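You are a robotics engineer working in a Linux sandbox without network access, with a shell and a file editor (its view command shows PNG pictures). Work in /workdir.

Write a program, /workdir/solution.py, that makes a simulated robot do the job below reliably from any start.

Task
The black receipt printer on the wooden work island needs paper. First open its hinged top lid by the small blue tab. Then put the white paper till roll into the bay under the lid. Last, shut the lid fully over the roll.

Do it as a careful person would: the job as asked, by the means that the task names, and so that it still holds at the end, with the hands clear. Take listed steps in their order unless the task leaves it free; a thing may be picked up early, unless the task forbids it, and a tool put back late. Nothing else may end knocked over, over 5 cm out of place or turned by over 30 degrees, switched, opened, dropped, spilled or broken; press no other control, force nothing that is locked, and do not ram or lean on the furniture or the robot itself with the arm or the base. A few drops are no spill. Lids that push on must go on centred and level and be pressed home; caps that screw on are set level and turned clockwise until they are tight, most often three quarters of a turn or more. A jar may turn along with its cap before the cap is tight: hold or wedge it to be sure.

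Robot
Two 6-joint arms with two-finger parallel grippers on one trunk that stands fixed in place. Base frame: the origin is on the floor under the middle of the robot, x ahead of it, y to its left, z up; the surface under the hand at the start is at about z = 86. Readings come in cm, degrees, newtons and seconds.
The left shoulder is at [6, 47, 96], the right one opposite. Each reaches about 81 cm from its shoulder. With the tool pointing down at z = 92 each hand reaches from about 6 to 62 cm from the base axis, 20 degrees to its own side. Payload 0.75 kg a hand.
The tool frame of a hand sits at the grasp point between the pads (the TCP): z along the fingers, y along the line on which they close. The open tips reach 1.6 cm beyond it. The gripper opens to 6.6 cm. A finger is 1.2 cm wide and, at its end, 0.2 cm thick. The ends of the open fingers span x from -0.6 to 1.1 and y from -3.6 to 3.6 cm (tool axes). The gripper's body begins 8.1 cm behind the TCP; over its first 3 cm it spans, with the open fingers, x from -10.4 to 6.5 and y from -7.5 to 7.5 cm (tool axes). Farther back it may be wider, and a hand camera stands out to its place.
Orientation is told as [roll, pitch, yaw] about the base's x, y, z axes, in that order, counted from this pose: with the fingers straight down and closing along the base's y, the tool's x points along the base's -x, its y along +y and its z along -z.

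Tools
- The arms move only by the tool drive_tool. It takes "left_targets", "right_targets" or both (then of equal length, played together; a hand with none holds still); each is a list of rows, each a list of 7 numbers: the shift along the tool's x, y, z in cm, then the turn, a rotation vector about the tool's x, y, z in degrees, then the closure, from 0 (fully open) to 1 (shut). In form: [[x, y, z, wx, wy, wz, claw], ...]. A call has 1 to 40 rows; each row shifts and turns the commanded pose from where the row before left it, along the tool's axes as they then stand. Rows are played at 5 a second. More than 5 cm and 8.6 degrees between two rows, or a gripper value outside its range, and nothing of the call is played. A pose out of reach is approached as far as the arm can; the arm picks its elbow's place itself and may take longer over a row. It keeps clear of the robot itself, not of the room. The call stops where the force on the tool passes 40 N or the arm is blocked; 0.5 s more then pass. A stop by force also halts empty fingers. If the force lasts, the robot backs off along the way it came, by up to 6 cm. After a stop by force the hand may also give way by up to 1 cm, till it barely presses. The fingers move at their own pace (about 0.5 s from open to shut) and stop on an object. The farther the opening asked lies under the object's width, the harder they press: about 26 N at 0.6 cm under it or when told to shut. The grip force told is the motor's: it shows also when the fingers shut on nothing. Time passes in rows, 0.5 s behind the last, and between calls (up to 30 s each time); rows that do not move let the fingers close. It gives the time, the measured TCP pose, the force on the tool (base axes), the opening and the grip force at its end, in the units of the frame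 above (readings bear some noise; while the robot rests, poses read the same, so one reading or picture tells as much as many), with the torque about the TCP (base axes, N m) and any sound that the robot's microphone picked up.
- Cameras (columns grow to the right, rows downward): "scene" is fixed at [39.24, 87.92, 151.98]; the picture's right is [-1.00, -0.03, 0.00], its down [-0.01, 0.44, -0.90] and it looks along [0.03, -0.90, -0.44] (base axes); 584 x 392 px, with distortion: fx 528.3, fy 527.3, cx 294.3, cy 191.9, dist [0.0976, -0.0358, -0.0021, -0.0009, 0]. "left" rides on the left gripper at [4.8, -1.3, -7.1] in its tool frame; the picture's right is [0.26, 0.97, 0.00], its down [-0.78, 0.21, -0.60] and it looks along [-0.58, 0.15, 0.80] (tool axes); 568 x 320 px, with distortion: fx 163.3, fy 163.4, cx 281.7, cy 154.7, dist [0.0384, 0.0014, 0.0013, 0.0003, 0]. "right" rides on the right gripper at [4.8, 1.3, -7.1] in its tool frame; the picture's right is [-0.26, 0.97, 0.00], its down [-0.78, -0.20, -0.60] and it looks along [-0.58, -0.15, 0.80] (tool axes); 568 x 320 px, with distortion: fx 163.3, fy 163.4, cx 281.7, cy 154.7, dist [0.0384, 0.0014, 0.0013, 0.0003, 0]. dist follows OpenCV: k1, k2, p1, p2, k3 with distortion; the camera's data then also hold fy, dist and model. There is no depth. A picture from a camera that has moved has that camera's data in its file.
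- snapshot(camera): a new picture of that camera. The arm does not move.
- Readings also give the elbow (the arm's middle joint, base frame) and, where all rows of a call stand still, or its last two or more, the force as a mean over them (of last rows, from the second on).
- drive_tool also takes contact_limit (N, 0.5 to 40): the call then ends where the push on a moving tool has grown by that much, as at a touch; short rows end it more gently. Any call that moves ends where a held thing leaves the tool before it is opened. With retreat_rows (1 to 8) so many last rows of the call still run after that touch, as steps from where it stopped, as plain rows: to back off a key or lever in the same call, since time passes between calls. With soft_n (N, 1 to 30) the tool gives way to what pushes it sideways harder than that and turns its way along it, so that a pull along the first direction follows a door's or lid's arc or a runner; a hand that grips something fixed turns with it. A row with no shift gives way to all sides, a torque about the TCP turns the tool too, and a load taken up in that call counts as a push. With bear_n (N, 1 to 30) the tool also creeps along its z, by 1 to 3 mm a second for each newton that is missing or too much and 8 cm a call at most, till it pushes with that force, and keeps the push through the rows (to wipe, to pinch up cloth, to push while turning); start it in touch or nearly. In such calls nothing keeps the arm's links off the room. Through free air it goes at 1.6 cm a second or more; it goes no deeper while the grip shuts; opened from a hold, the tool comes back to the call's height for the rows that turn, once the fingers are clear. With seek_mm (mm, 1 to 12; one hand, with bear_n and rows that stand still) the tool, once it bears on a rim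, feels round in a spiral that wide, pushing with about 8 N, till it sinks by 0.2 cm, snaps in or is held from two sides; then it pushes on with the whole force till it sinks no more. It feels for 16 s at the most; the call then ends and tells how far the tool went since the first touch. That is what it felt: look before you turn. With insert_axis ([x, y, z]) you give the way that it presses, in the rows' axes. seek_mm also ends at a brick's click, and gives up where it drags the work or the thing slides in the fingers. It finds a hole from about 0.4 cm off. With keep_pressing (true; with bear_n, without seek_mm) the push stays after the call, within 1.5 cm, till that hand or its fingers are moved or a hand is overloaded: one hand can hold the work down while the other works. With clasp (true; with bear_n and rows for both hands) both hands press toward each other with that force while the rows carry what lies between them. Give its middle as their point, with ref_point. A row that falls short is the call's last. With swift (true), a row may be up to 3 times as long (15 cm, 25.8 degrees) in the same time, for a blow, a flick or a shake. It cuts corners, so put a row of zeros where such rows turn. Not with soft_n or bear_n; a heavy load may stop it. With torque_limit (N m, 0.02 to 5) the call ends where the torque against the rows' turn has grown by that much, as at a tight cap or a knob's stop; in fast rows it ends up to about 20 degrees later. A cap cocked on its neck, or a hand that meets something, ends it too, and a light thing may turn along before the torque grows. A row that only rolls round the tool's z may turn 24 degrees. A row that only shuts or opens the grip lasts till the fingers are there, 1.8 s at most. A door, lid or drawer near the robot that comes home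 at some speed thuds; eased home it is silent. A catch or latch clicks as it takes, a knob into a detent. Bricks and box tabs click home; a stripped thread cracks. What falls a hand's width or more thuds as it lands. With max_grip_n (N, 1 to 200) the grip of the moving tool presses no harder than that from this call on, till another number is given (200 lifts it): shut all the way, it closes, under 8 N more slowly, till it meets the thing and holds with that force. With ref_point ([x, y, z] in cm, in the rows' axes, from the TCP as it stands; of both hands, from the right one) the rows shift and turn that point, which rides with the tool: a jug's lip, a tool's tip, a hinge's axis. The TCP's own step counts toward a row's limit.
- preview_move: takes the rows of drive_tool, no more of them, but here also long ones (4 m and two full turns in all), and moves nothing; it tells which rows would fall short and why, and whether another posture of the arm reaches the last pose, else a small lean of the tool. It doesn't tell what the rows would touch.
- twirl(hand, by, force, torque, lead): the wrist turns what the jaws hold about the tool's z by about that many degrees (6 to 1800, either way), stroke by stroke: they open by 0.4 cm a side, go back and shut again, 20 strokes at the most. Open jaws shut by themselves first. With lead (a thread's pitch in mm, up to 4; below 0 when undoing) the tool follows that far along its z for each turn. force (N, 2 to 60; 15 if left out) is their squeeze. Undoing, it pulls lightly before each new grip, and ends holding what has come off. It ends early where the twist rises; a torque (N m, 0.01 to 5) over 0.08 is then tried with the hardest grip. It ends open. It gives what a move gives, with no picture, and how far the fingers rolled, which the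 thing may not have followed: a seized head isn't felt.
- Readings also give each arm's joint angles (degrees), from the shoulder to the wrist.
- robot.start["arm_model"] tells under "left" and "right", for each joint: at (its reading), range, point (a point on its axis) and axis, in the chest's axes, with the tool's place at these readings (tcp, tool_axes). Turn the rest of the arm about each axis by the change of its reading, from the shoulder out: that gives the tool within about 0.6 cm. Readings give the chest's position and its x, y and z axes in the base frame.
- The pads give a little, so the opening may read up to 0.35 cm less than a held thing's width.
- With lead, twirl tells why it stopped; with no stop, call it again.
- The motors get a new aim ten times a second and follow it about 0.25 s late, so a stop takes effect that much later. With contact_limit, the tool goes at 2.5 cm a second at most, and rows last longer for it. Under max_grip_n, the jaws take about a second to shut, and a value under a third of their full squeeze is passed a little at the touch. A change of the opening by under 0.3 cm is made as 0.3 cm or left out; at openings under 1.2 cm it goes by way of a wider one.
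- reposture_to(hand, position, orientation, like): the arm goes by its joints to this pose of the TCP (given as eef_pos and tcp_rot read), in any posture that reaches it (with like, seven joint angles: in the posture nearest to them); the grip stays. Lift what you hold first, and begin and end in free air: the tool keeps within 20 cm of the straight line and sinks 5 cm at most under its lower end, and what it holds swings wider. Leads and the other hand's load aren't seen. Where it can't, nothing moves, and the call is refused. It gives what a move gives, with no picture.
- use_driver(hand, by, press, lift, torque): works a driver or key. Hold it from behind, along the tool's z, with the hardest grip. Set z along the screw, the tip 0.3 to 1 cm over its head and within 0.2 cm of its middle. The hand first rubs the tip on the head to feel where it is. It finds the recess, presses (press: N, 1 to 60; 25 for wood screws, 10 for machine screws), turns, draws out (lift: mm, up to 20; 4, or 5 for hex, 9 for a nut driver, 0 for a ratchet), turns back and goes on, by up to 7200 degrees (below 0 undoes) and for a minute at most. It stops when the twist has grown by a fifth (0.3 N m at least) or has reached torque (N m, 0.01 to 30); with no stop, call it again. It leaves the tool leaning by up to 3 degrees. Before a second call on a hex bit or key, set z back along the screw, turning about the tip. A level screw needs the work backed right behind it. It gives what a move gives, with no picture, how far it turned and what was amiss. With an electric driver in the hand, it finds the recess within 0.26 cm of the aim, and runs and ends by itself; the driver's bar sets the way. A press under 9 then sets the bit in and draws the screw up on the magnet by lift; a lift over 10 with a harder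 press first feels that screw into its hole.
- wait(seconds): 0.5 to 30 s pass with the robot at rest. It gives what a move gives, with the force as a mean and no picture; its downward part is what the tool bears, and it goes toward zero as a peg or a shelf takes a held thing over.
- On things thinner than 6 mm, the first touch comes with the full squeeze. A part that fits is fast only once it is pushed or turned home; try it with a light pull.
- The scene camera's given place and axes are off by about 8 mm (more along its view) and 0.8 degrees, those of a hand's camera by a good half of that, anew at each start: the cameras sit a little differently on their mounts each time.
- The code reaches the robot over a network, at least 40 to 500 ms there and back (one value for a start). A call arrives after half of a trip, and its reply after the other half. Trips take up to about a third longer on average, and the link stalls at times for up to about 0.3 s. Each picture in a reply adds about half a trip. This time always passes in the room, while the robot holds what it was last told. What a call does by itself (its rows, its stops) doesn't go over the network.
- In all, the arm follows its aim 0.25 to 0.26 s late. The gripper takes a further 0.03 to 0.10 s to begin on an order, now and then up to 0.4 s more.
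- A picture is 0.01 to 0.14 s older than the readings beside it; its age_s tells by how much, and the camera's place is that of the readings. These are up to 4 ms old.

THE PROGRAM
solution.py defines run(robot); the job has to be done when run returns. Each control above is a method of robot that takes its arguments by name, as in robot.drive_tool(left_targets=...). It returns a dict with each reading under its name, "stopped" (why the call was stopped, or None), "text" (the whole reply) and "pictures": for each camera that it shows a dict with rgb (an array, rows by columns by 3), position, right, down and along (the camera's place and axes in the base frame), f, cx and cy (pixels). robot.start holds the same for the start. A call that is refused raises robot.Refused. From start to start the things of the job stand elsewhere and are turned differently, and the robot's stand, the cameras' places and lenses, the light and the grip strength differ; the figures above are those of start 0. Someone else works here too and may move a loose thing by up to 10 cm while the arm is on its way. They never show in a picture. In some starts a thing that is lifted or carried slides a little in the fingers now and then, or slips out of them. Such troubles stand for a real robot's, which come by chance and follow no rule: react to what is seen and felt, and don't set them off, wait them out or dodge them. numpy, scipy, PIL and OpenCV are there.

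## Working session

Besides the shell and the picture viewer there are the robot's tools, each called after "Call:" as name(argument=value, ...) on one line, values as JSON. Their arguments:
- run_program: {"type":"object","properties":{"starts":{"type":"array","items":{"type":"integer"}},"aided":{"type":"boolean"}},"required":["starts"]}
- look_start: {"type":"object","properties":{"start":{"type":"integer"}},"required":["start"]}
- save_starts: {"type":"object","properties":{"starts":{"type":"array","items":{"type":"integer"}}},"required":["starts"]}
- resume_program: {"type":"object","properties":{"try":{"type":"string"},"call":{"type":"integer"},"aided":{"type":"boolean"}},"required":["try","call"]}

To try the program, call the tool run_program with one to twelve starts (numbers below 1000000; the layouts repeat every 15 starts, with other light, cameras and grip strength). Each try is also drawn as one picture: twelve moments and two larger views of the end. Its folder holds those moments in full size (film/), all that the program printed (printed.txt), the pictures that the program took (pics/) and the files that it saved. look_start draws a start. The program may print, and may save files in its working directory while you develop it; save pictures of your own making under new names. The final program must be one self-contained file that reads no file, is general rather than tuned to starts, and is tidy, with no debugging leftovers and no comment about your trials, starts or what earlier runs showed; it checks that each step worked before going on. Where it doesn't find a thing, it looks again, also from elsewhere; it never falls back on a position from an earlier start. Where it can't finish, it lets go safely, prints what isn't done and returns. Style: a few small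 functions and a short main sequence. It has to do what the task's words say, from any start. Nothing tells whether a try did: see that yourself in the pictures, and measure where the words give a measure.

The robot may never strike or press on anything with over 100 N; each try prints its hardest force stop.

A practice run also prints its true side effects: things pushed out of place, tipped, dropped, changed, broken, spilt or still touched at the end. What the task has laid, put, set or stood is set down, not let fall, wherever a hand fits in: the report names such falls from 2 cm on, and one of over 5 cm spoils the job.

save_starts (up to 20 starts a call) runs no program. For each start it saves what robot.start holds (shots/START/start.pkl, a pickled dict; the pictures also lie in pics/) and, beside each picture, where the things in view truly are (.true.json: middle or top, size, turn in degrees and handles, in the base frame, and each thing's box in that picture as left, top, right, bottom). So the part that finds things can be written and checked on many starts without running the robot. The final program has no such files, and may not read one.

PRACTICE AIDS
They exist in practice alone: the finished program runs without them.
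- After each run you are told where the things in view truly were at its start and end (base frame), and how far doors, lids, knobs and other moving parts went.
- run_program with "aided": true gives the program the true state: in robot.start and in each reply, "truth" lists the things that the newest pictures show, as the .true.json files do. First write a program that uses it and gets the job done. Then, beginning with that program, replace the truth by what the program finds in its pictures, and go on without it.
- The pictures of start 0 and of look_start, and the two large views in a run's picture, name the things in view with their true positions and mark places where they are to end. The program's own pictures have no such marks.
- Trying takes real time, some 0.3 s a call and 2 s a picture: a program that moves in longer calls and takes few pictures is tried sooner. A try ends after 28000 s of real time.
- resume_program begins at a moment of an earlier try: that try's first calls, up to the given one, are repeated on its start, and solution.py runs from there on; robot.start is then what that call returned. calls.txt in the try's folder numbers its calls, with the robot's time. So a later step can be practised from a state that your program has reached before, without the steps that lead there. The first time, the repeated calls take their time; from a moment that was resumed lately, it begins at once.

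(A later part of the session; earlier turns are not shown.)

```bash
cd /workdir; ls -la . dev runs; cat dev/lib0.py; cat dev/pr.py
```

```text
.:
total 40
drwxr-xr-x  8 agent agent 4096 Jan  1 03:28 .
drwxr-xr-x 22 root  root  4096 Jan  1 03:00 ..
drwxr-xr-x  2 agent agent 4096 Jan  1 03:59 dev
drwxr-xr-x  2 agent agent 4096 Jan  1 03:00 pics
drwxr-xr-x 12 agent agent 4096 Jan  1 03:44 runs
drwxr-xr-x 22 agent agent 4096 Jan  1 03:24 shots
-rw-r--r--  1 agent agent 4169 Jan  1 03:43 solution.py
drwxr-xr-x  3 agent agent 4096 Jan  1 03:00 start0
drwxr-xr-x  2 agent agent 4096 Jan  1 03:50 tmp

dev:
total 72
drwxr-xr-x 2 agent agent 4096 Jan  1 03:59 .
drwxr-xr-x 8 agent agent 4096 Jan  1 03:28 ..
-rw-r--r-- 1 agent agent 1690 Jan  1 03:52 clear.py
-rw-r--r-- 1 agent agent  675 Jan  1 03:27 e1.py
-rw-r--r-- 1 agent agent 1442 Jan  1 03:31 e2.py
-rw-r--r-- 1 agent agent 1677 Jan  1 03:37 e3.py
-rw-r--r-- 1 agent agent 1334 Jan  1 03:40 e4.py
-rw-r--r-- 1 agent agent 1072 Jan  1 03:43 e5.py
-rw-r--r-- 1 agent agent 1484 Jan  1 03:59 emodel.py
-rw-r--r-- 1 agent agent 3086 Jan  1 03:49 fing.py
-rw-r--r-- 1 agent agent 3091 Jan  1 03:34 lib0.py
-rw-r--r-- 1 agent agent  668 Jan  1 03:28 mont.py
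-rw-r--r-- 1 agent agent  771 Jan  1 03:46 plot.py
-rw-r--r-- 1 agent agent 4774 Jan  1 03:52 pr.py
-rw-r--r-- 1 agent agent 2575 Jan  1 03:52 pr_fit.py
-rw-r--r-- 1 agent agent 1420 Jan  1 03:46 servo.py
-rw-r--r-- 1 agent agent 1271 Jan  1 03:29 viz.py

runs:
total 48
drwxr-xr-x 12 agent agent 4096 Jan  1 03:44 .
drwxr-xr-x  8 agent agent 4096 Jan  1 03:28 ..
drwxr-xr-x  4 agent agent 4096 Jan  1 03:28 002_start13
drwxr-xr-x  4 agent agent 4096 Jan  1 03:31 003_start13
drwxr-xr-x  4 agent agent 4096 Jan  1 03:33 004_start13
drwxr-xr-x  4 agent agent 4096 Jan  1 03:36 005_start13
drwxr-xr-x  4 agent agent 4096 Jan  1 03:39 006_start13
drwxr-xr-x  4 agent agent 4096 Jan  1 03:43 007_start13
drwxr-xr-x  4 agent agent 4096 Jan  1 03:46 008_start1
drwxr-xr-x  4 agent agent 4096 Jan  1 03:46 008_start10
drwxr-xr-x  4 agent agent 4096 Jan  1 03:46 008_start15
drwxr-xr-x  4 agent agent 4096 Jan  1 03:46 008_start5
import numpy as np, cv2, pickle
from scipy.spatial.transform import Rotation as Rot
np.set_printoptions(precision=2, suppress=True, linewidth=160)
DOWN = np.diag([-1.0, 1.0, -1.0])
def unit(v):
    v = np.asarray(v, float); return v / np.linalg.norm(v)
def rot(axis, deg):
    return Rot.from_rotvec(unit(axis) * np.radians(deg)).as_matrix()
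def aim(azimuth, tilt, roll=0.0):
    return rot([0,0,1], azimuth) @ rot([0,1,0], -tilt) @ DOWN @ rot([0,0,1], roll)
def read_pose(reply, side):
    R = Rot.from_euler('xyz', reply[side + '_tcp_rot'], degrees=True).as_matrix() @ DOWN
    return np.array(reply[side + '_eef_pos'], float), R
def rv(R): return np.degrees(Rot.from_matrix(R).as_rotvec())
LOG=[]
class Hand:
    def __init__(s, robot, side):
        s.robot, s.side = robot, side
        s.last = robot.start
        s.p, s.R = read_pose(robot.start, side)
        s.claw = 0.0
    def rows(s, poses, step=3.0, turn=7.0):
        p, R = s.p, s.R; out = []
        for q, Q in poses:
            q=np.asarray(q,float)
            w = rv(R.T @ Q)
            n = max(1, int(np.ceil(max(np.linalg.norm(q - p) / step, np.linalg.norm(w) / turn))))
            d = (q - p) / n
            for i in range(n):
                out.append([*map(float, R.T @ d), *map(float, w / n), s.claw])
                R = R @ Rot.from_rotvec(np.radians(w / n)).as_matrix()
            p, R = q, Q
        return out
    def go(s, poses, step=3.0, turn=7.0, hold=0, **kw):
        rows = s.rows(poses, step, turn) + [[0,0,0,0,0,0,s.claw]]*hold
        for i in range(0, len(rows), 40):
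            r = s.robot.drive_tool(**{s.side + '_targets': rows[i:i+40]}, **kw)
            s.last = r
            if r['stopped']: break
        s.p, s.R = np.asarray(poses[-1][0], float), poses[-1][1]
        s.show()
        if r['stopped']:
            print('   STOP', r['stopped'])
            s.p, s.R = read_pose(r, s.side)
        return r
    def grip(s, claw, **kw):
        s.claw = claw
        return s.go([(s.p, s.R)], hold=2, **kw)
    def show(s):
        r = s.last
        p, R = read_pose(r, s.side)
        print(s.side, 't', r['t'], 'cmd', s.p, 'err', p - s.p, 'rerr', rv(R @ s.R.T).round(1), 'F', r[s.side + '_wrist_force'], 'open', r[s.side + '_opening'], r[s.side + '_grasp_force'], 'q', r[s.side + '_joint angles'])
        LOG.append(dict(side=s.side,p=s.p,R=s.R,r={k:v for k,v in r.items() if k!='pictures'}))
        extra=[l for l in r['text'].split('\n') if not l.startswith(('t:','left','right','chest'))]
        if extra: print('   TEXT',extra)
def truth(r): return {t['name']: t for t in r.get('truth', [])}
def az_of(p, side='left'):
    s = np.array([6, 47 if side == 'left' else -47]); d = np.asarray(p)[:2] - s
    return np.degrees(np.arctan2(d[1], d[0]))
def lid(r): 
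    t = truth(r).get('receipt printer lid'); return t and t['now']
def settle(h, p, R, n=2, tol=0.25):
    for i in range(n):
        q, Q = read_pose(h.last, h.side)
        if np.linalg.norm(q - p) < tol: break
        h.go([(h.p + p - q, R @ Q.T @ h.R)])
def dump():
    pickle.dump(LOG, open('log.pkl', 'wb'))
import sys; sys.path.insert(0,'/workdir/dev')
from viz import *
import pickle, glob
from lib0 import read_pose, rot, Rot, rv
from scipy.ndimage import map_coordinates, gaussian_filter
from scipy.optimize import least_squares
PARTS=dict(body=[-15,-6.5,-9.05,0,6.5,-.55,.8],tray=[-28.5,-5,-9.05,-14.5,5,-7.05,.3],pod=[-14,-10.5,-9.05,-4,-6,-4.05,.3],lid=[-15.1,-6.5,-.2,-.1,6.5,.7,.3],tab=[-17.4,-2.5,-.2,-15.1,2.5,.6,.2])
def contour(b,eye,step=1.0):
    b=np.array(b);r=b[6];lo,hi=b[:3]+r,b[3:6]-r;out=[]
    for k in range(3):
        i,j=(k+1)%3,(k+2)%3
        for si in(-1,1):
            for sj in(-1,1):
                c=np.array([(lo,hi)[si>0][i],(lo,hi)[sj>0][j]]);d=eye[[i,j]]-c;D=np.hypot(*d)
                if D<=r: continue
                for sg in(-1,1):
                    a=np.arctan2(d[1],d[0])+sg*np.arccos(r/D);n=np.array([np.cos(a),np.sin(a)])
                    if n[0]*si>=0 and n[1]*sj>=0:
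                        m=max(2,int((hi[k]-lo[k])/step))
                        for t in (np.arange(m)+.5)/m:
                            w=np.zeros(3);w[k]=t;w[i]=si>0;w[j]=sj>0;N=np.zeros(3);N[[i,j]]=n
                            out.append(np.r_[w,N,np.eye(3)[k]])
    return np.array(out)
def place(b,C):
    b=np.array(b);r=b[6];lo,hi=b[:3]+r,b[3:6]-r
    return lo+(hi-lo)*C[:,:3]+r*C[:,3:6]
def hit(b,eye,P):
    b=np.array(b);d=P-eye+1e-9;t1,t2=(b[:3]+.1-eye)/d,(b[3:6]-.1-eye)/d
    a,z=np.minimum(t1,t2).max(1),np.maximum(t1,t2).min(1)
    return np.where((a<z)&(z>0),a,np.inf)
def frames(lid): 
    Y=rot([0,1,0],lid); return {k:(Y if k in('lid','tab') else np.eye(3)) for k in PARTS}
def outline(parts,eye,lid):
    F=frames(lid);out={}
    for k,b in parts.items():
        C=contour(b,F[k].T@eye,.5 if k=='tab' else 1.0);P=place(b,C)@F[k].T;N=C[:,3:6]@F[k].T;ok=np.ones(len(P),bool)
        for o,bb in parts.items():
            if o==k: continue
            if k=='tab': ok&=hit(bb,F[o].T@eye,P@F[o])>1
            else: ok&=np.isinf(hit(bb,F[o].T@eye,(P+.5*N)@F[o]))&np.isinf(hit(bb,F[o].T@eye,P@F[o]))
        out[k]=C[ok]
    return out
def points(parts,O,lid):
    F=frames(lid)
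    return [np.vstack(v) for v in zip(*[(place(parts[k],C)@F[k].T,C[:,3:6]@F[k].T,C[:,6:]@F[k].T,np.full((len(C),1),k=='tab')) for k,C in O.items()])]
def normals(c,P,N,D):
    u=proj(c,P);d=proj(c,P+.01*D)-u;d/=np.linalg.norm(d,axis=1)[:,None];n=np.c_[-d[:,1],d[:,0]]
    return u,n*np.sign((n*(proj(c,P+.01*N)-u)).sum(1))[:,None]
def maps(c):
    I=cv2.GaussianBlur(c['rgb'].astype(np.float32),(0,0),.7)
    return 2*I.max(2)-I.min(2), np.clip(700*(I[...,0]-I[...,2])/(I[...,0]+I[...,2]+30),-100,0)
def search(M,U,N,w):
    s=np.arange(-w,w+.01,.25); X=U[:,None]+N[:,None]*s[None,:,None]
    f=lambda X:map_coordinates(M,[X[...,1],X[...,0]],order=1,mode='nearest')
    g=f(X+N[:,None])-f(X-N[:,None]); k=(np.minimum(g,200)*(1-.4*(s/w)**2)).argmax(1); return U+N*s[k][:,None],g[np.arange(len(k)),k]
def fingermask(c,side):
    m=np.zeros(c['rgb'].shape[:2],np.uint8)
    if side=='scene': return m
    from fing import toolcam
    t=toolcam(c,side)
    for s in(-1,1):
        P=np.array([(x,s*y,z) for x,y,z in[(-.6,2.8,2.1),(1.3,2.8,2.1),(1.3,3.9,2.1),(2.7,5.6,-3.8),(-1.7,3.2,-4),(-2.3,3.3,-6.5),(3.2,6.5,-5)]])
        cv2.fillConvexPoly(m,cv2.convexHull(np.int32(proj(t,P))),1)
    return m
def pose(x,H): return Rot.from_rotvec(np.radians(x[3:6])).as_matrix(),H+x[:3]
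def observe(v,parts,x,w):
    c=v['c'];R,t=pose(x,v['H']);O=outline(parts,R.T@(c['position']-t),v['lid']);P,N,D,tab=points(parts,O,v['lid'])
    U,n=normals(c,P@R.T+t,N@R.T,D@R.T);h,wd=v['mask'].shape
    ok=(U[:,0]>3)&(U[:,0]<wd-4)&(U[:,1]>3)&(U[:,1]<h-4)&((P@R.T+t-c['position'])@c['along']>2)
    Ui=np.int32(np.clip(U,0,[wd-1,h-1]));ok&=v['mask'][Ui[:,1],Ui[:,0]]==0
    a,ga=search(v['M'][0],U,n,w);b,gb=search(v['M'][1],U,n,w);tab=tab[:,0]
    Q=np.where(tab[:,None],b,a);g=np.where(tab,gb,ga)
    return O,Q,n,ok&(g>15),ok,U
def resid(v,parts,x,ob):
    O,Q,n,ok=ob[:4];R,t=pose(x,v['H']);P=points(parts,O,v['lid'])[0]
    return ((Q-proj(v['c'],P@R.T+t))*n).sum(1)[ok]
def fit(v,parts,x,ws=(14,10,7,4,3)):
    for w in ws:
        ob=observe(v,parts,x,w)
        x=least_squares(lambda y:np.r_[resid(v,parts,y,ob),y[:3]/3,y[3:]/6],x,loss='cauchy',f_scale=w/5,max_nfev=12).x
    ob=observe(v,parts,x,3);r=resid(v,parts,x,ob)
    return x,(abs(r)<1.5).sum()/max(1,ob[4].sum()),ob[4].sum()
def view(f,H,lid=0):
    c=load(f);side=f.split('_')[-1][:-4]
    return dict(c=c,H=np.array(H,float),lid=lid,M=maps(c),mask=fingermask(c,side),side=side,f=f)
def show(v,parts,x,s=2):
    ob=observe(v,parts,x,3);im=canvas(v['c'],s)
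    for u,ok in zip(ob[5],ob[4]):
        if ok: cv2.circle(im,tuple(np.int32(((u+.5)*s-.5)*16)),16,(255,0,0),-1,cv2.LINE_AA,4)
    return im,ob[5][ob[4]]
```

```bash
cd /workdir; cat dev/fing.py; cat dev/viz.py; cat dev/servo.py; cat dev/clear.py; cat dev/emodel.py; cat dev/mont.py
```

```text
import sys; sys.path.insert(0,'/workdir/dev')
from viz import *
import pickle, glob
from lib0 import read_pose
from scipy.ndimage import map_coordinates, gaussian_filter
from scipy.optimize import least_squares
def toolcam(c,side):
    sg=1 if side=='left' else -1
    d=pickle.load(open('/workdir/shots/1/start.pkl','rb')); p,R=read_pose(d,side); A=axes(d['pictures'][side])@R
    c=dict(c); c.update(position=np.array([4.8,-1.3*sg,-7.1]),right=A[0],down=A[1],along=A[2]); return c
def lines(m):
    xa,kA,xc,kC,kY,zt,kAy=m; E=[]
    for s in (-1,1):
        g=3.3
        E.append(((xa-kA*0.4,s*(g+kAy*.4),zt-0.4),(xa-kA*5,s*(g+kAy*5),zt-5),(-1,-s*.3,0),14))
        E.append(((xa+.25,s*g,zt),(xc-.25,s*g,zt),(0,-s,.3),6))
        E.append(((xc+kC*.5,s*(g+.2+kY*.5),zt-.5),(xc+kC*3.5,s*(g+.2+kY*3.5),zt-3.5),(1,0,1),14))
    return E
def pts(c,m,t):
    U=[];N=[]
    for a,b,n,k in lines(m):
        P=np.linspace(a,b,k)-t; u=proj(c,P); d=proj(c,P+0.01*(np.array(b)-a))-u; d/=np.linalg.norm(d,axis=1)[:,None]
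        nn=np.c_[-d[:,1],d[:,0]]; o=proj(c,P+0.01*np.array(n))-u; nn*=np.sign((nn*o).sum(1))[:,None]
        U.append(u);N.append(nn)
    return np.vstack(U),np.vstack(N)
def search(M,U,N,w):
    s=np.arange(-w,w+.01,.25); X=U[:,None]+N[:,None]*s[None,:,None]
    f=lambda X:map_coordinates(M,[X[...,1],X[...,0]],order=1,mode='nearest')
    g=f(X+N[:,None])-f(X-N[:,None]); k=g.argmax(1); return U+N*s[k][:,None],g.max(1)
if __name__=='__main__':
    views=[]
    for s in range(20):
        for side in ('left','right'):
            views.append((s,side,toolcam(load(f'/workdir/shots/{s}/pics/000_{side}.png'),side)))
    m=np.array([-.16,.2,.78,.24,.3,1.55,0.06]); T=np.zeros((len(views),3))
    Ms=[gaussian_filter(c['rgb'].max(2).astype(float),.7) for _,_,c in views]
    for it,w in enumerate([16,10,6,4,3,3]):
        obs=[]
        for i,(s,side,c) in enumerate(views):
            U,N=pts(c,m,T[i]); O,g=search(Ms[i],U,N,w); obs.append((O,N,g>8))
        def res(x):
            mm=x[:7]; r=[]
            for i,(s,side,c) in enumerate(views):
                U,_=pts(c,mm,x[7+3*i:10+3*i]); O,N,ok=obs[i]; r.append(((O-U)*N).sum(1)*ok)
            return np.r_[np.concatenate(r),x[7:]/0.8,(mm[5]-1.6)*100]
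        from scipy.sparse import lil_matrix
        n=68; S=lil_matrix((n*len(views)+3*len(views)+1,7+3*len(views))); S[:,:7]=1
        for i in range(len(views)): S[n*i:n*i+n,7+3*i:10+3*i]=1; S[n*len(views)+3*i:n*len(views)+3*i+3,7+3*i:10+3*i]=1
        r=least_squares(res,np.r_[m,T.ravel()],loss='soft_l1',f_scale=.7,jac_sparsity=S,max_nfev=25); m=r.x[:7]; T=r.x[7:].reshape(-1,3)
        print(w,m.round(3),T.mean(0),T.std(0),np.median(abs(r.fun[:n*len(views)])))
    print(T[::2].mean(0),T[1::2].mean(0)); print(T[26])
    out=[]
    for i in range(12):
        c=views[i][2]; im=canvas(c,2); U,N=pts(c,m,T[i])
        for u in U: cv2.circle(im,tuple(np.int32(((u+.5)*2-.5)*16)),16,(255,0,0),-1,cv2.LINE_AA,4)
        out.append(im[160:460,290:850])
    Image.fromarray(np.vstack([np.hstack(out[k:k+3]) for k in range(0,9,3)])).save('/workdir/tmp/m.png')
import numpy as np, cv2, json
from PIL import Image
np.set_printoptions(precision=2, suppress=True, linewidth=160)
def load(path):
    c=json.load(open(path.replace('.png','.json')))
    c={k:(np.array(v,float) if isinstance(v,list) else v) for k,v in c.items()}
    c['rgb']=np.array(Image.open(path).convert('RGB')); return c
def axes(c):
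    M=np.array([c['right'],c['down'],c['along']]); u,_,v=np.linalg.svd(M); return u@v
def proj(c,P):
    X=(np.atleast_2d(P)-c['position'])@axes(c).T
    K=np.array([[c['f'],0,c['cx']],[0,c['fy'],c['cy']],[0,0,1]])
    return cv2.projectPoints(X.astype(float),np.zeros(3),np.zeros(3),K,np.array(c['dist'],float))[0][:,0]
def box(lo,hi):
    E=[]
    for a in range(3):
        for i in (0,1):
            for j in (0,1):
                p=np.zeros(3);q=np.zeros(3);b,c=(a+1)%3,(a+2)%3
                p[a],q[a]=lo[a],hi[a];p[b]=q[b]=(lo,hi)[i][b];p[c]=q[c]=(lo,hi)[j][c];E.append((p,q))
    return E
def canvas(c,s=3,gamma=0.65):
    return cv2.resize((255*(c['rgb']/255)**gamma).astype(np.uint8),None,fx=s,fy=s,interpolation=cv2.INTER_CUBIC)
def draw(im,c,E,s=3,col=(255,0,0)):
    for p,q in E:
        u=(proj(c,np.linspace(p,q,12))+0.5)*s-0.5
        cv2.polylines(im,[np.int32(u*16)],False,col,1,cv2.LINE_AA,4)
    return im
import sys; sys.path.insert(0,'/workdir/dev')
from lib0 import *
L1,L2=30.58,30.0
def arm_q(p,R,side):
    W=p-20*R[:,2]-[6,47 if side=='left' else -47,96]
    d=np.linalg.norm(W); rho=np.hypot(W[0],W[1])
    bend=np.arccos(np.clip((d*d-L1*L1-L2*L2)/(2*L1*L2),-1,1))
    up=np.arctan2(rho,W[2])-np.arctan2(L2*np.sin(bend),L1+L2*np.cos(bend))
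    return np.degrees([np.arctan2(W[1],W[0]),up,bend])
def table(run):
    L=[l for l in pickle.load(open(run+'/log.pkl','rb')) if 'side' in l]
    rows=[];prev={}
    for l in L:
        s=l['side'];p,R=read_pose(l['r'],s)
        qc=arm_q(l['p'],l['R'],s);qm=arm_q(p,R,s)
        if s in prev:
            a=np.radians(qm)
            ge=L2*np.sin(a[1]+a[2]); gs=L1*np.sin(a[1])+ge
            rows.append([s=='left',*(qc-prev[s][0]),*(qm-qc),*(qm-prev[s][1]),gs,ge,R[2,2],*(p-l['p'])])
        prev[s]=(qc,qm)
    return np.array(rows)
if __name__=='__main__':
    import matplotlib; matplotlib.use('Agg'); import matplotlib.pyplot as plt
    fig,ax=plt.subplots(2,3,figsize=(16,8))
    for run,c in zip(['1','5','10','15'],'rgbk'):
        A=table('runs/008_start'+run)
        for j in range(3):
            ax[0,j].scatter(A[:,1+j],A[:,4+j],c=c,s=10); ax[0,j].set_xlim(-15,15); ax[0,j].grid(True)
            m=abs(A[:,1+j])>4
            ax[1,j].scatter(A[m,10 if j<2 else 11],A[m,4+j],c=c,s=10); ax[1,j].grid(True)
    plt.tight_layout();plt.savefig('tmp/m.png',dpi=90)
from lib0 import *
def handpts(g):
    P=[]
    for d in np.arange(0,6.6,.4):
        for x in np.linspace(-.2-.35*d,.8+.22*d,4):
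            for s in(-1,1): P.append((x,s*(g+.2+.37*d),1.6-d)); P.append((x,s*g,1.6-d))
    for z in(-5.5,-6.5,-7.5):
        for x in(-2.6,0,2.9):
            for s in(-1,1): P.append((x,s*(g+2.9),z))
    for z in(-8.1,-11):
        for x in(-3,3):
            for y in np.linspace(-7.5,7.5,7): P.append((x,y,z))
        for y in(-3,0,3): P+= [(6.5,y,z),(-10.4,y,z),(-7,y,z)]
    P+=[(6,y,-6.6) for y in(-2.5,0,2.5)]
    return np.array(P)
def sd(P,lo,hi,r=0):
    lo,hi=np.array(lo)+r,np.array(hi)-r;q=np.maximum(lo-P,P-hi);return np.linalg.norm(np.maximum(q,0),axis=-1)+np.minimum(q.max(-1),0)-r
WALLS=[([-15.1,-6.5,-9],[-13.6,6.5,-.55]),([-1.6,-6.5,-9],[-.1,6.5,-.55]),([-15.1,-6.5,-9],[-.1,-5,-.55]),([-15.1,5,-9],[-.1,6.5,-.55]),([-.4,-6.5,0],[.8,6.5,15.1])]
if __name__=='__main__':
  HP=handpts(3.3)
  for H in([65.9,.6,95.4],[70.9,5.6,95.4],[65.9,5.6,95.4],[65.9,15.6,95.4]):
   for depth,drop in((2.0,0),(1.5,0),(1.5,.6),(1.5,1.2)):
    best=(-9,)
    for az in range(-90,-19,5):
      for tilt in range(10,61,2):
        R=aim(az,tilt);Q=(HP-[.3,0,1.2])@R.T
        X,Y=np.meshgrid(np.arange(-10,-4.6,.4),np.arange(-1.8,1.9,.2));C=np.c_[X.ravel(),Y.ravel(),np.full(X.size,-7.9+5.7-depth+.4+drop)]
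        W=np.linalg.norm(C+H-R@[.3,0,21.2]-[6,47,96],axis=1);C=C[W<59.8]
        if not len(C): continue
        cl=np.min([sd(C[:,None]+Q,*w).min(1) for w in WALLS],axis=0)
        cl=np.minimum(cl,np.minimum(6-abs(C[:,0]+7.6),5-abs(C[:,1]))-3.1);k=cl.argmax()
        if cl[k]>best[0]: best=(round(cl[k],2),az,tilt,C[k])
    print(H,depth,drop,best)
from pr import *
from servo import arm_q
from fing import toolcam
import fing
parts,G=pickle.load(open('/workdir/tmp/fit.pkl','rb'))
import collections
D=collections.defaultdict(list); seen=set()
for g in G:
    if g['side']=='scene' or g['q']<.78 or g['n']<50 or g['f'] in seen: continue
    seen.add(g['f'])
    c=load(g['f']);R,t=pose(g['x'],g['H']); R=R@rot([0,1,0],0.8)
    tc=toolcam(c,g['side']); Rt=axes(c).T@axes(tc); tcp=c['position']-Rt@tc['position']
    q=np.radians(arm_q(tcp,Rt,g['side'])); Z=rot([0,0,1],np.degrees(q[0])); fa=Z@[np.sin(q[1]+q[2]),0,np.cos(q[1]+q[2])]
    pa=np.cross(fa,Rt[:,2]); pa/=np.linalg.norm(pa); pa*=np.sign(pa@Z[:,1])
    D[g['f'].split('start')[1].split('/')[0],g['side']].append(dict(e=rv(R.T),d=g['H']+R.T@(tcp-t)-tcp,Rt=Rt,Z=Z,J=np.c_[fa,pa,Rt[:,2]]))
for k,L in D.items():
    if len(L)<4: continue
    s=f'{k} {len(L)} '
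    for name,f in dict(base=lambda l:np.eye(3),plane=lambda l:l['Z'],tool=lambda l:l['Rt'],joint=lambda l:l['J']).items():
        A=np.vstack([f(l) for l in L]);b=np.concatenate([l['e'] for l in L]);x=np.linalg.lstsq(A,b,rcond=None)[0];s+=f' {name} {np.std(A@x-b):.2f}'
        if name in('joint','tool'): s+=str(x.round(1))
    s+=' | pos'
    for name,f in dict(base=lambda l:np.eye(3),plane=lambda l:l['Z'],tool=lambda l:l['Rt']).items():
        A=np.vstack([f(l) for l in L]);b=np.concatenate([l['d'] for l in L]);x=np.linalg.lstsq(A,b,rcond=None)[0];s+=f' {name} {np.std(A@x-b):.2f}'
    print(s,x.round(1))
import sys
from PIL import Image
def mont(files, out='/workdir/tmp/m.png', cols=2, scale=1.0, gamma=0.75):
    ims=[Image.open(f).convert('RGB') for f in files]
    ims=[i.resize((int(i.width*scale),int(i.height*scale)),Image.LANCZOS).point(lambda v:255*(v/255)**gamma) for i in ims]
    w=max(i.width for i in ims); rows=[ims[k:k+cols] for k in range(0,len(ims),cols)]
    hs=[max(i.height for i in r) for r in rows]
    W=Image.new('RGB',(w*cols,sum(hs))); y=0
    for r,h in zip(rows,hs):
        for k,i in enumerate(r): W.paste(i,(w*k,y))
        y+=h
    W.save(out)
if __name__=='__main__':
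    mont(sys.argv[3:],cols=int(sys.argv[1]),scale=float(sys.argv[2]))
```

```bash
cd /workdir; cat dev/e3.py; echo ------; cat dev/e4.py; echo ------; cat dev/e5.py; echo -----; cat dev/pr_fit.py; cat dev/plot.py; cat shots/3/pics/000_scene.true.json | head -80; ls runs/006_start13 runs/006_start13/pics; cat runs/006_start13/printed.txt | cut -c1-260
```

```text
def run(robot):
    T = truth(robot.start)
    H = np.array(T['receipt printer lid']['pivot'])
    L = Hand(robot, 'left'); L.claw = 1.0
    Rr = Hand(robot, 'right'); Rr.claw = 1.0
    def tip_pose(a, r, h, tilt, y=1.5):
        a = np.radians(a)
        tip = H + r*np.array([-np.cos(a), 0, np.sin(a)]) + h*np.array([np.sin(a), 0, np.cos(a)]) + [0, y, 0]
        R = aim(az_of(tip), tilt)
        return tip - 1.6*R[:, 2], R
    def press(z):
        tip = H + [-22.5, -2.0, z - 95.4]
        R = aim(az_of(tip, 'right') + 10, 50)
        return tip - 1.6*R[:, 2], R
    Rr.go([press(108), press(92)])
    Rr.go([press(85)], step=1)
    L.go([tip_pose(0, 22, 8, 65, 8), tip_pose(0, 20, -2.8, 72, 5)])
    L.go([tip_pose(0, 15.4, -2.8, 72)], step=1)
    L.go([tip_pose(a, 15.6, -2.0, 72) for a in (8, 20, 32)], step=0.6)
    print('lid', lid(robot.snapshot(camera='scene')))
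    for a, h, tilt in [(45, -1.5, 72), (55, -1.2, 72), (65, -1.0, 76), (75, -0.8, 82), (85, -0.6, 88), (95, -0.3, 92)]:
        L.go([tip_pose(a, 16.6, h, tilt)], step=0.8)
        print('lid', a, lid(robot.snapshot(camera='scene')))
    robot.snapshot(camera='left')
    L.go([tip_pose(75, 16.4, -0.5, 80)], step=0.8)
    print('lid', lid(robot.snapshot(camera='scene')))
    Rr.go([press(100), (np.array([30,-30,115.]), aim(30,10))])
    L.claw = 0
    p = H + [-16, 6, 10]
    L.go([(p, aim(az_of(p), 15))])
    robot.snapshot(camera='left')
    p = H + [-10, 2, 6]
    L.go([(p, aim(az_of(p), 25))])
    robot.snapshot(camera='left')
    p = H + [-12, 3, 6]
    L.go([(p, aim(az_of(p), 30, 170))])
    robot.snapshot(camera='left')
    print('lid', lid(robot.snapshot(camera='scene')))
    dump()
------
def run(robot):
    H = np.array([65.9, 5.4, 95.4])
    L = Hand(robot, 'left'); L.claw = 1.0
    L.p = np.array([53.4, 8.9, 101.4]); L.R = aim(az_of(L.p), 30, 170)
    def tip_pose(a, r, h, y, az, tilt):
        a = np.radians(a)
        tip = H + r*np.array([-np.cos(a), 0, np.sin(a)]) + h*np.array([np.sin(a), 0, np.cos(a)]) + [0, y, 0]
        R = aim(az, tilt)
        return tip - 1.6*R[:, 2], R
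    L.go([(np.array([50, 16, 110.]), aim(-35, 30, 80)), (np.array([55, 18, 110.]), aim(-45, 60))])
    L.go([tip_pose(90, 12, 1.0, 12, -60, 80)])
    robot.snapshot(camera='left')
    L.go([tip_pose(90, 12, 3.5, 11, -60, 80), tip_pose(90, 12, 3.5, 4.5, -60, 80)], step=1.5)
    robot.snapshot(camera='left')
    print('lid', lid(robot.snapshot(camera='scene')))
    for a, y, tilt, az in [(75, 4.5, 72, -62), (60, 4.0, 62, -62), (45, 3, 52, -58), (30, 2, 42, -52), (15, 1.5, 32, -45), (5, 1.5, 25, -42), (0, 1.5, 22, -42)]:
        L.go([tip_pose(a, 12 + 2 * (90 - a) / 90, 1.2, y, az, tilt)], step=1)
        print('lid', a, lid(robot.snapshot(camera='scene')))
    for h in (0, -1, -2, -3, -4, -5):
        L.go([tip_pose(0, 14, h, 1.5, -42, 22)], step=0.5)
        print('lid', h, lid(robot.snapshot(camera='scene')))
    L.go([tip_pose(0, 14, 10, 1.5, -42, 22)])
    print('lid', lid(robot.snapshot(camera='scene')))
    dump()
------
def run(robot):
    T = truth(robot.start)
    H = np.array(T['receipt printer lid']['pivot'])
    rng = np.random.default_rng(int(abs(robot.start['pictures']['scene']['position'][0])*100))
    for side, sg in (('left', 1), ('right', -1)):
        h = Hand(robot, side); home = (h.p.copy(), h.R.copy())
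        S = np.array([6, 47*sg, 96.])
        n = 0
        while n < 14:
            p = np.array([rng.uniform(34, 60), H[1] + sg*rng.uniform(-6, 22), rng.uniform(103, 114)])
            tilt = rng.uniform(5, 50)
            R = aim(az_of(p, side) + rng.uniform(-15, 15), tilt, rng.uniform(-30, 30))
            if np.linalg.norm(p - 20*R[:, 2] - S) > 59: continue
            n += 1
            h.go([(p, R)])
            if n % 2 == 0:
                r = robot.snapshot(camera=side); LOG.append(dict(snap=side, r=r))
            d = rng.normal(size=3); d[2] = abs(d[2])
            if np.linalg.norm(p + 1.5*unit(d) - 20*R[:, 2] - S) < 59.5: h.go([(p + 1.5*unit(d), R)])
        h.go([(h.p + [-8, 8*sg, 4], h.R), (np.array([30, 47*sg, 116.]), home[1])])
    dump()
-----
from pr import *
V=[]
for s in range(20):
    T={t['name']:t for t in json.load(open(f'/workdir/shots/{s}/pics/000_scene.true.json'))['things']}
    V.append(view(f'/workdir/shots/{s}/pics/000_scene.png',T['receipt printer lid']['pivot']))
for r,H in [('1',[65.4,5.9,95.4]),('5',[70.4,5.9,95.4]),('10',[65.4,15.9,95.4]),('15',[65.4,.9,95.4])]:
    for f in sorted(glob.glob(f'/workdir/runs/008_start{r}/pics/*.png'))[3:]: V.append(view(f,H))
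for f in ['006_start13/pics/028_left','006_start13/pics/034_scene','006_start13/pics/033_left','006_start13/pics/030_left','007_start13/pics/044_scene','007_start13/pics/041_left']*2: V.append(view(f'/workdir/runs/{f}.png',[65.9,5.4,95.4],91.4))
for f in ['002_start13/pics/007_left','002_start13/pics/005_left','002_start13/pics/009_left']*2: V.append(view(f'/workdir/runs/{f}.png',[65.4,5.9,95.4]))
for v in V:
    best=None
    for d in ([0,0,0],[1.5,0,0],[-1.5,0,0],[0,1.5,0],[0,-1.5,0]):
        if observe(v,PARTS,np.zeros(6),3)[4].sum()<50: break
        o=fit(v,PARTS,np.r_[d,0,0,0.])
        if best is None or o[1]>best[1]: best=o
        if best[1]>.75: break
    v['x'],v['q']=(best[0],best[1]) if best else (None,0)
G=[v for v in V if v['q']>.45]; print(len(G),len(V))
keys=list(PARTS);p0=np.concatenate([PARTS[k] for k in keys]).astype(float);p=p0.copy()
sig=np.full((5,7),1.0);sig[0,4]=.02;sig[2,1]=.02;sig[1,3]=.01;sig[2,4]=.01;sig[:,6]=.15;sig=sig.ravel()
un=lambda p:{k:p[7*i:7*i+7] for i,k in enumerate(keys)}
for it in range(7):
    w=[5,5,4,3,3,2,2][it]
    obs=[observe(v,un(p),v['x'],w) for v in G]
    for inner in range(3):
        Hh=np.diag(1/sig**2)*30;g=-(p-p0)/sig**2*30;st=[]
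        for v,ob in zip(G,obs):
            f=lambda pp,x:resid(v,un(pp),x,ob);r=f(p,v['x'])
            Jp=np.array([(f(p+1e-3*e,v['x'])-r)/1e-3 for e in np.eye(35)]).T;Jx=np.array([(f(p,v['x']+1e-3*e)-r)/1e-3 for e in np.eye(6)]).T
            W=1/(1+(r/(w/4))**2);pr=np.array([9,9,9,36,36,36.]);A=Jx.T@(W[:,None]*Jx)+np.diag(1/pr);B=Jx.T@(W[:,None]*Jp);gx=-Jx.T@(W*r)-v['x']/pr
            Hh+=Jp.T@(W[:,None]*Jp)-B.T@np.linalg.solve(A,B);g+=-Jp.T@(W*r)-B.T@np.linalg.solve(A,gx);st.append((A,B,gx))
        dp=np.linalg.solve(Hh,g);p+=dp
        for v,(A,B,gx) in zip(G,st): v['x']=v['x']+np.linalg.solve(A,gx-B@dp)
    print(it,np.median(np.concatenate([abs(resid(v,un(p),v['x'],ob)) for v,ob in zip(G,obs)])))
for k,b in un(p).items(): print(k,b)
for v in G: v['x'],v['q'],v['n']=fit(v,un(p),v['x'],(4,3))
pickle.dump((un(p),[{k:v[k] for k in('f','x','q','n','H','side')} for v in G]),open('/workdir/tmp/fit.pkl','wb'))
import numpy as np, cv2
def panel(series,xlim,ylim,title,size=(520,360)):
    w,h=size; im=np.full((h,w,3),255,np.uint8)
    f=lambda x,y:(int((x-xlim[0])/(xlim[1]-xlim[0])*w),int(h-(y-ylim[0])/(ylim[1]-ylim[0])*h))
    for x in np.linspace(*xlim,7):
        cv2.line(im,f(x,ylim[0]),f(x,ylim[1]),(220,)*3); cv2.putText(im,f'{x:.3g}',(f(x,0)[0]+2,h-4),0,.4,(0,0,0))
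    for y in np.linspace(*ylim,7):
        cv2.line(im,f(xlim[0],y),f(xlim[1],y),(220,)*3); cv2.putText(im,f'{y:.3g}',(2,f(0,y)[1]-2),0,.4,(0,0,0))
    for (X,Y),c in zip(series,[(0,0,255),(0,160,0),(255,0,0),(0,0,0),(200,0,200),(0,160,200)]*9):
        for x,y in zip(X,Y): cv2.circle(im,f(x,y),2,c,-1)
    cv2.putText(im,title,(40,15),0,.5,(0,0,0)); cv2.rectangle(im,(0,0),(w-1,h-1),(0,0,0)); return im
{"time_s": 0.0, "things": [{"name": "receipt printer lid", "centre": [57.6, 5.9, 95.5], "handles": [[48.8, 5.9, 95.4]], "moves": "turns", "axis": [0.0, 1.0, 0.0], "pivot": [65.4, 5.9, 95.4], "now": -0.0, "shut_open": [0.0, 95.0], "box": [224, 196, 313, 248]}, {"name": "till roll", "centre": [39.3, -12.2, 88.8], "size": [6.2, 6.2, 5.7], "yaw": 127.0, "tilt": 0, "foot_top_z": [86.0, 91.7], "box": [261, 304, 296, 351]}]}runs/006_start13:
calls.txt
film
film.png
log.pkl
pics
printed.txt
solution.py

runs/006_start13/pics:
000_left.json
000_left.png
000_right.json
000_right.png
000_scene.json
000_scene.png
009_scene.json
009_scene.png
011_scene.json
011_scene.png
013_scene.json
013_scene.png
015_scene.json
015_scene.png
017_scene.json
017_scene.png
019_scene.json
019_scene.png
021_scene.json
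021_scene.png
022_left.json
022_left.png
024_scene.json
024_scene.png
028_left.json
028_left.png
030_left.json
030_left.png
033_left.json
033_left.png
034_scene.json
034_scene.png
right t 5.4 cmd [42.36  2.8  93.03] err [ 0.17 -0.05  0.14] rerr [-0.4 -0.5  0.3] F [3.7, 1.6, 5.9] open 0.0 17.9 q [50.4, 29.2, 0.0, 87.0, 35.3, 17.8, -43.6]
right t 7.4 cmd [42.36  2.8  86.03] err [0.78 0.55 3.43] rerr [ 2.7 -2.6 -0.2] F [0.8, -1.6, 15.5] open 0.0 18.2 q [50.4, 33.7, 0.0, 89.2, 67.3, 11.0, -76.0]
left t 11.4 cmd [44.28 11.93 93.09] err [0.17 0.16 0.31] rerr [ 0.7 -0.1 -0.1] F [-0.6, 1.3, 6.2] open 0.0 17.8 q [42.2, 16.4, 0.0, 124.8, -0.2, -32.7, -0.5]
left t 13.2 cmd [48.87  8.42 93.09] err [-0.14  0.22 -0.05] rerr [ 0.7  0.  -0.2] F [-10.6, 10.0, 3.3] open 0.0 18.5 q [41.9, 24.0, 0.0, 112.0, -0.2, -27.5, -0.4]
left t 17.4 cmd [ 49.97   8.4  102.47] err [-0.1   0.01 -2.66] rerr [ 2.   1.8 -0.4] F [-1.6, 1.2, -10.3] open 0.0 18.3 q [41.2, 16.9, 0.0, 105.5, -1.1, -11.6, 0.6]
lid 21.2
left t 19.3 cmd [ 51.44   8.39 106.57] err [ 0.08 -0.09 -2.98] rerr [ 2.6  2.  -0. ] F [0.3, -1.7, -11.1] open 0.0 18.1 q [40.4, 15.7, 0.0, 98.9, 3.0, -3.4, -3.6]
lid 45 35.1
left t 20.9 cmd [ 53.71   8.36 108.8 ] err [-0.21 -0.15 -1.1 ] rerr [ 1.1  0.8 -0.6] F [-9.6, 7.0, -5.9] open 0.0 18.0 q [39.2, 15.7, 0.0, 91.7, 5.1, 1.9, -5.6]
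lid 55 49.2
left t 22.4 cmd [ 56.25   8.35 110.41] err [-0.43 -0.16 -0.35] rerr [ 0.7  0.6 -0.4] F [-13.5, 9.0, -1.3] open 0.0 18.3 q [37.9, 17.7, 0.0, 86.9, 4.5, 0.3, -4.8]
lid 65 58.7
left t 23.9 cmd [ 59.05   8.33 111.45] err [-0.36 -0.14 -0.33] rerr [ 0.9  0.5 -0.3] F [-14.8, 9.6, -1.3] open 0.0 18.1 q [36.4, 21.7, 0.0, 82.6, 0.8, -5.4, -1.3]
lid 75 69.5
left t 25.4 cmd [ 62.04   8.31 111.94] err [-0.3  -0.22 -0.4 ] rerr [ 0.9  0.5 -0.3] F [-14.4, 11.2, -0.8] open 0.0 18.3 q [34.9, 27.1, 0.0, 77.3, 0.1, -11.3, -0.6]
lid 85 80.0
left t 27.0 cmd [ 65.21   8.28 111.91] err [-0.25 -0.24 -0.49] rerr [ 0.9  0.7 -0.2] F [-18.0, 10.0, -2.2] open 0.0 18.3 q [33.5, 33.4, 0.0, 69.5, 0.1, -13.7, -0.5]
lid 95 91.1
left t 29.5 cmd [ 59.4    8.32 111.39] err [ 0.57 -0.35 -2.44] rerr [1.2 1.5 0.1] F [17.9, -10.9, -2.1] open 0.0 18.1 q [35.9, 24.9, 0.0, 79.8, 2.1, -2.8, -2.3]
lid 91.4
right t 33.8 cmd [ 30. -30. 115.] err [ 0.16  0.42 -0.9 ] rerr [-1.1  0.5  0.4] F [0.7, 1.2, -9.4] open 0.0 17.9 q [36.9, -15.7, 0.0, 91.5, -1.6, 95.4, 6.1]
left t 36.4 cmd [ 49.4  11.9 105.4] err [ 0.08  0.1  -0.14] rerr [ 0.3 -0.4  0.1] F [-20.2, 16.9, -12.3] open 6.6 0.0 q [39.0, 33.0, 0.0, 44.3, -0.6, 87.6, 0.0]
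left t 37.9 cmd [ 55.4   7.9 101.4] err [-0.17 -0.04 -0.3 ] rerr [ 0.8  0.5 -0.1] F [-7.9, 5.7, 1.0] open 6.6 0.1 q [38.6, 45.0, 0.0, 32.9, -0.3, 78.1, -0.1]
left t 43.7 cmd [ 53.4   8.9 101.4] err [ 0.08 -0.22 -2.47] rerr [1.6 1.9 0.2] F [22.2, -19.1, 4.3] open 6.6 0.0 q [38.9, 34.3, 0.0, 57.3, -0.2, 60.9, -169.7]
lid 91.4
```

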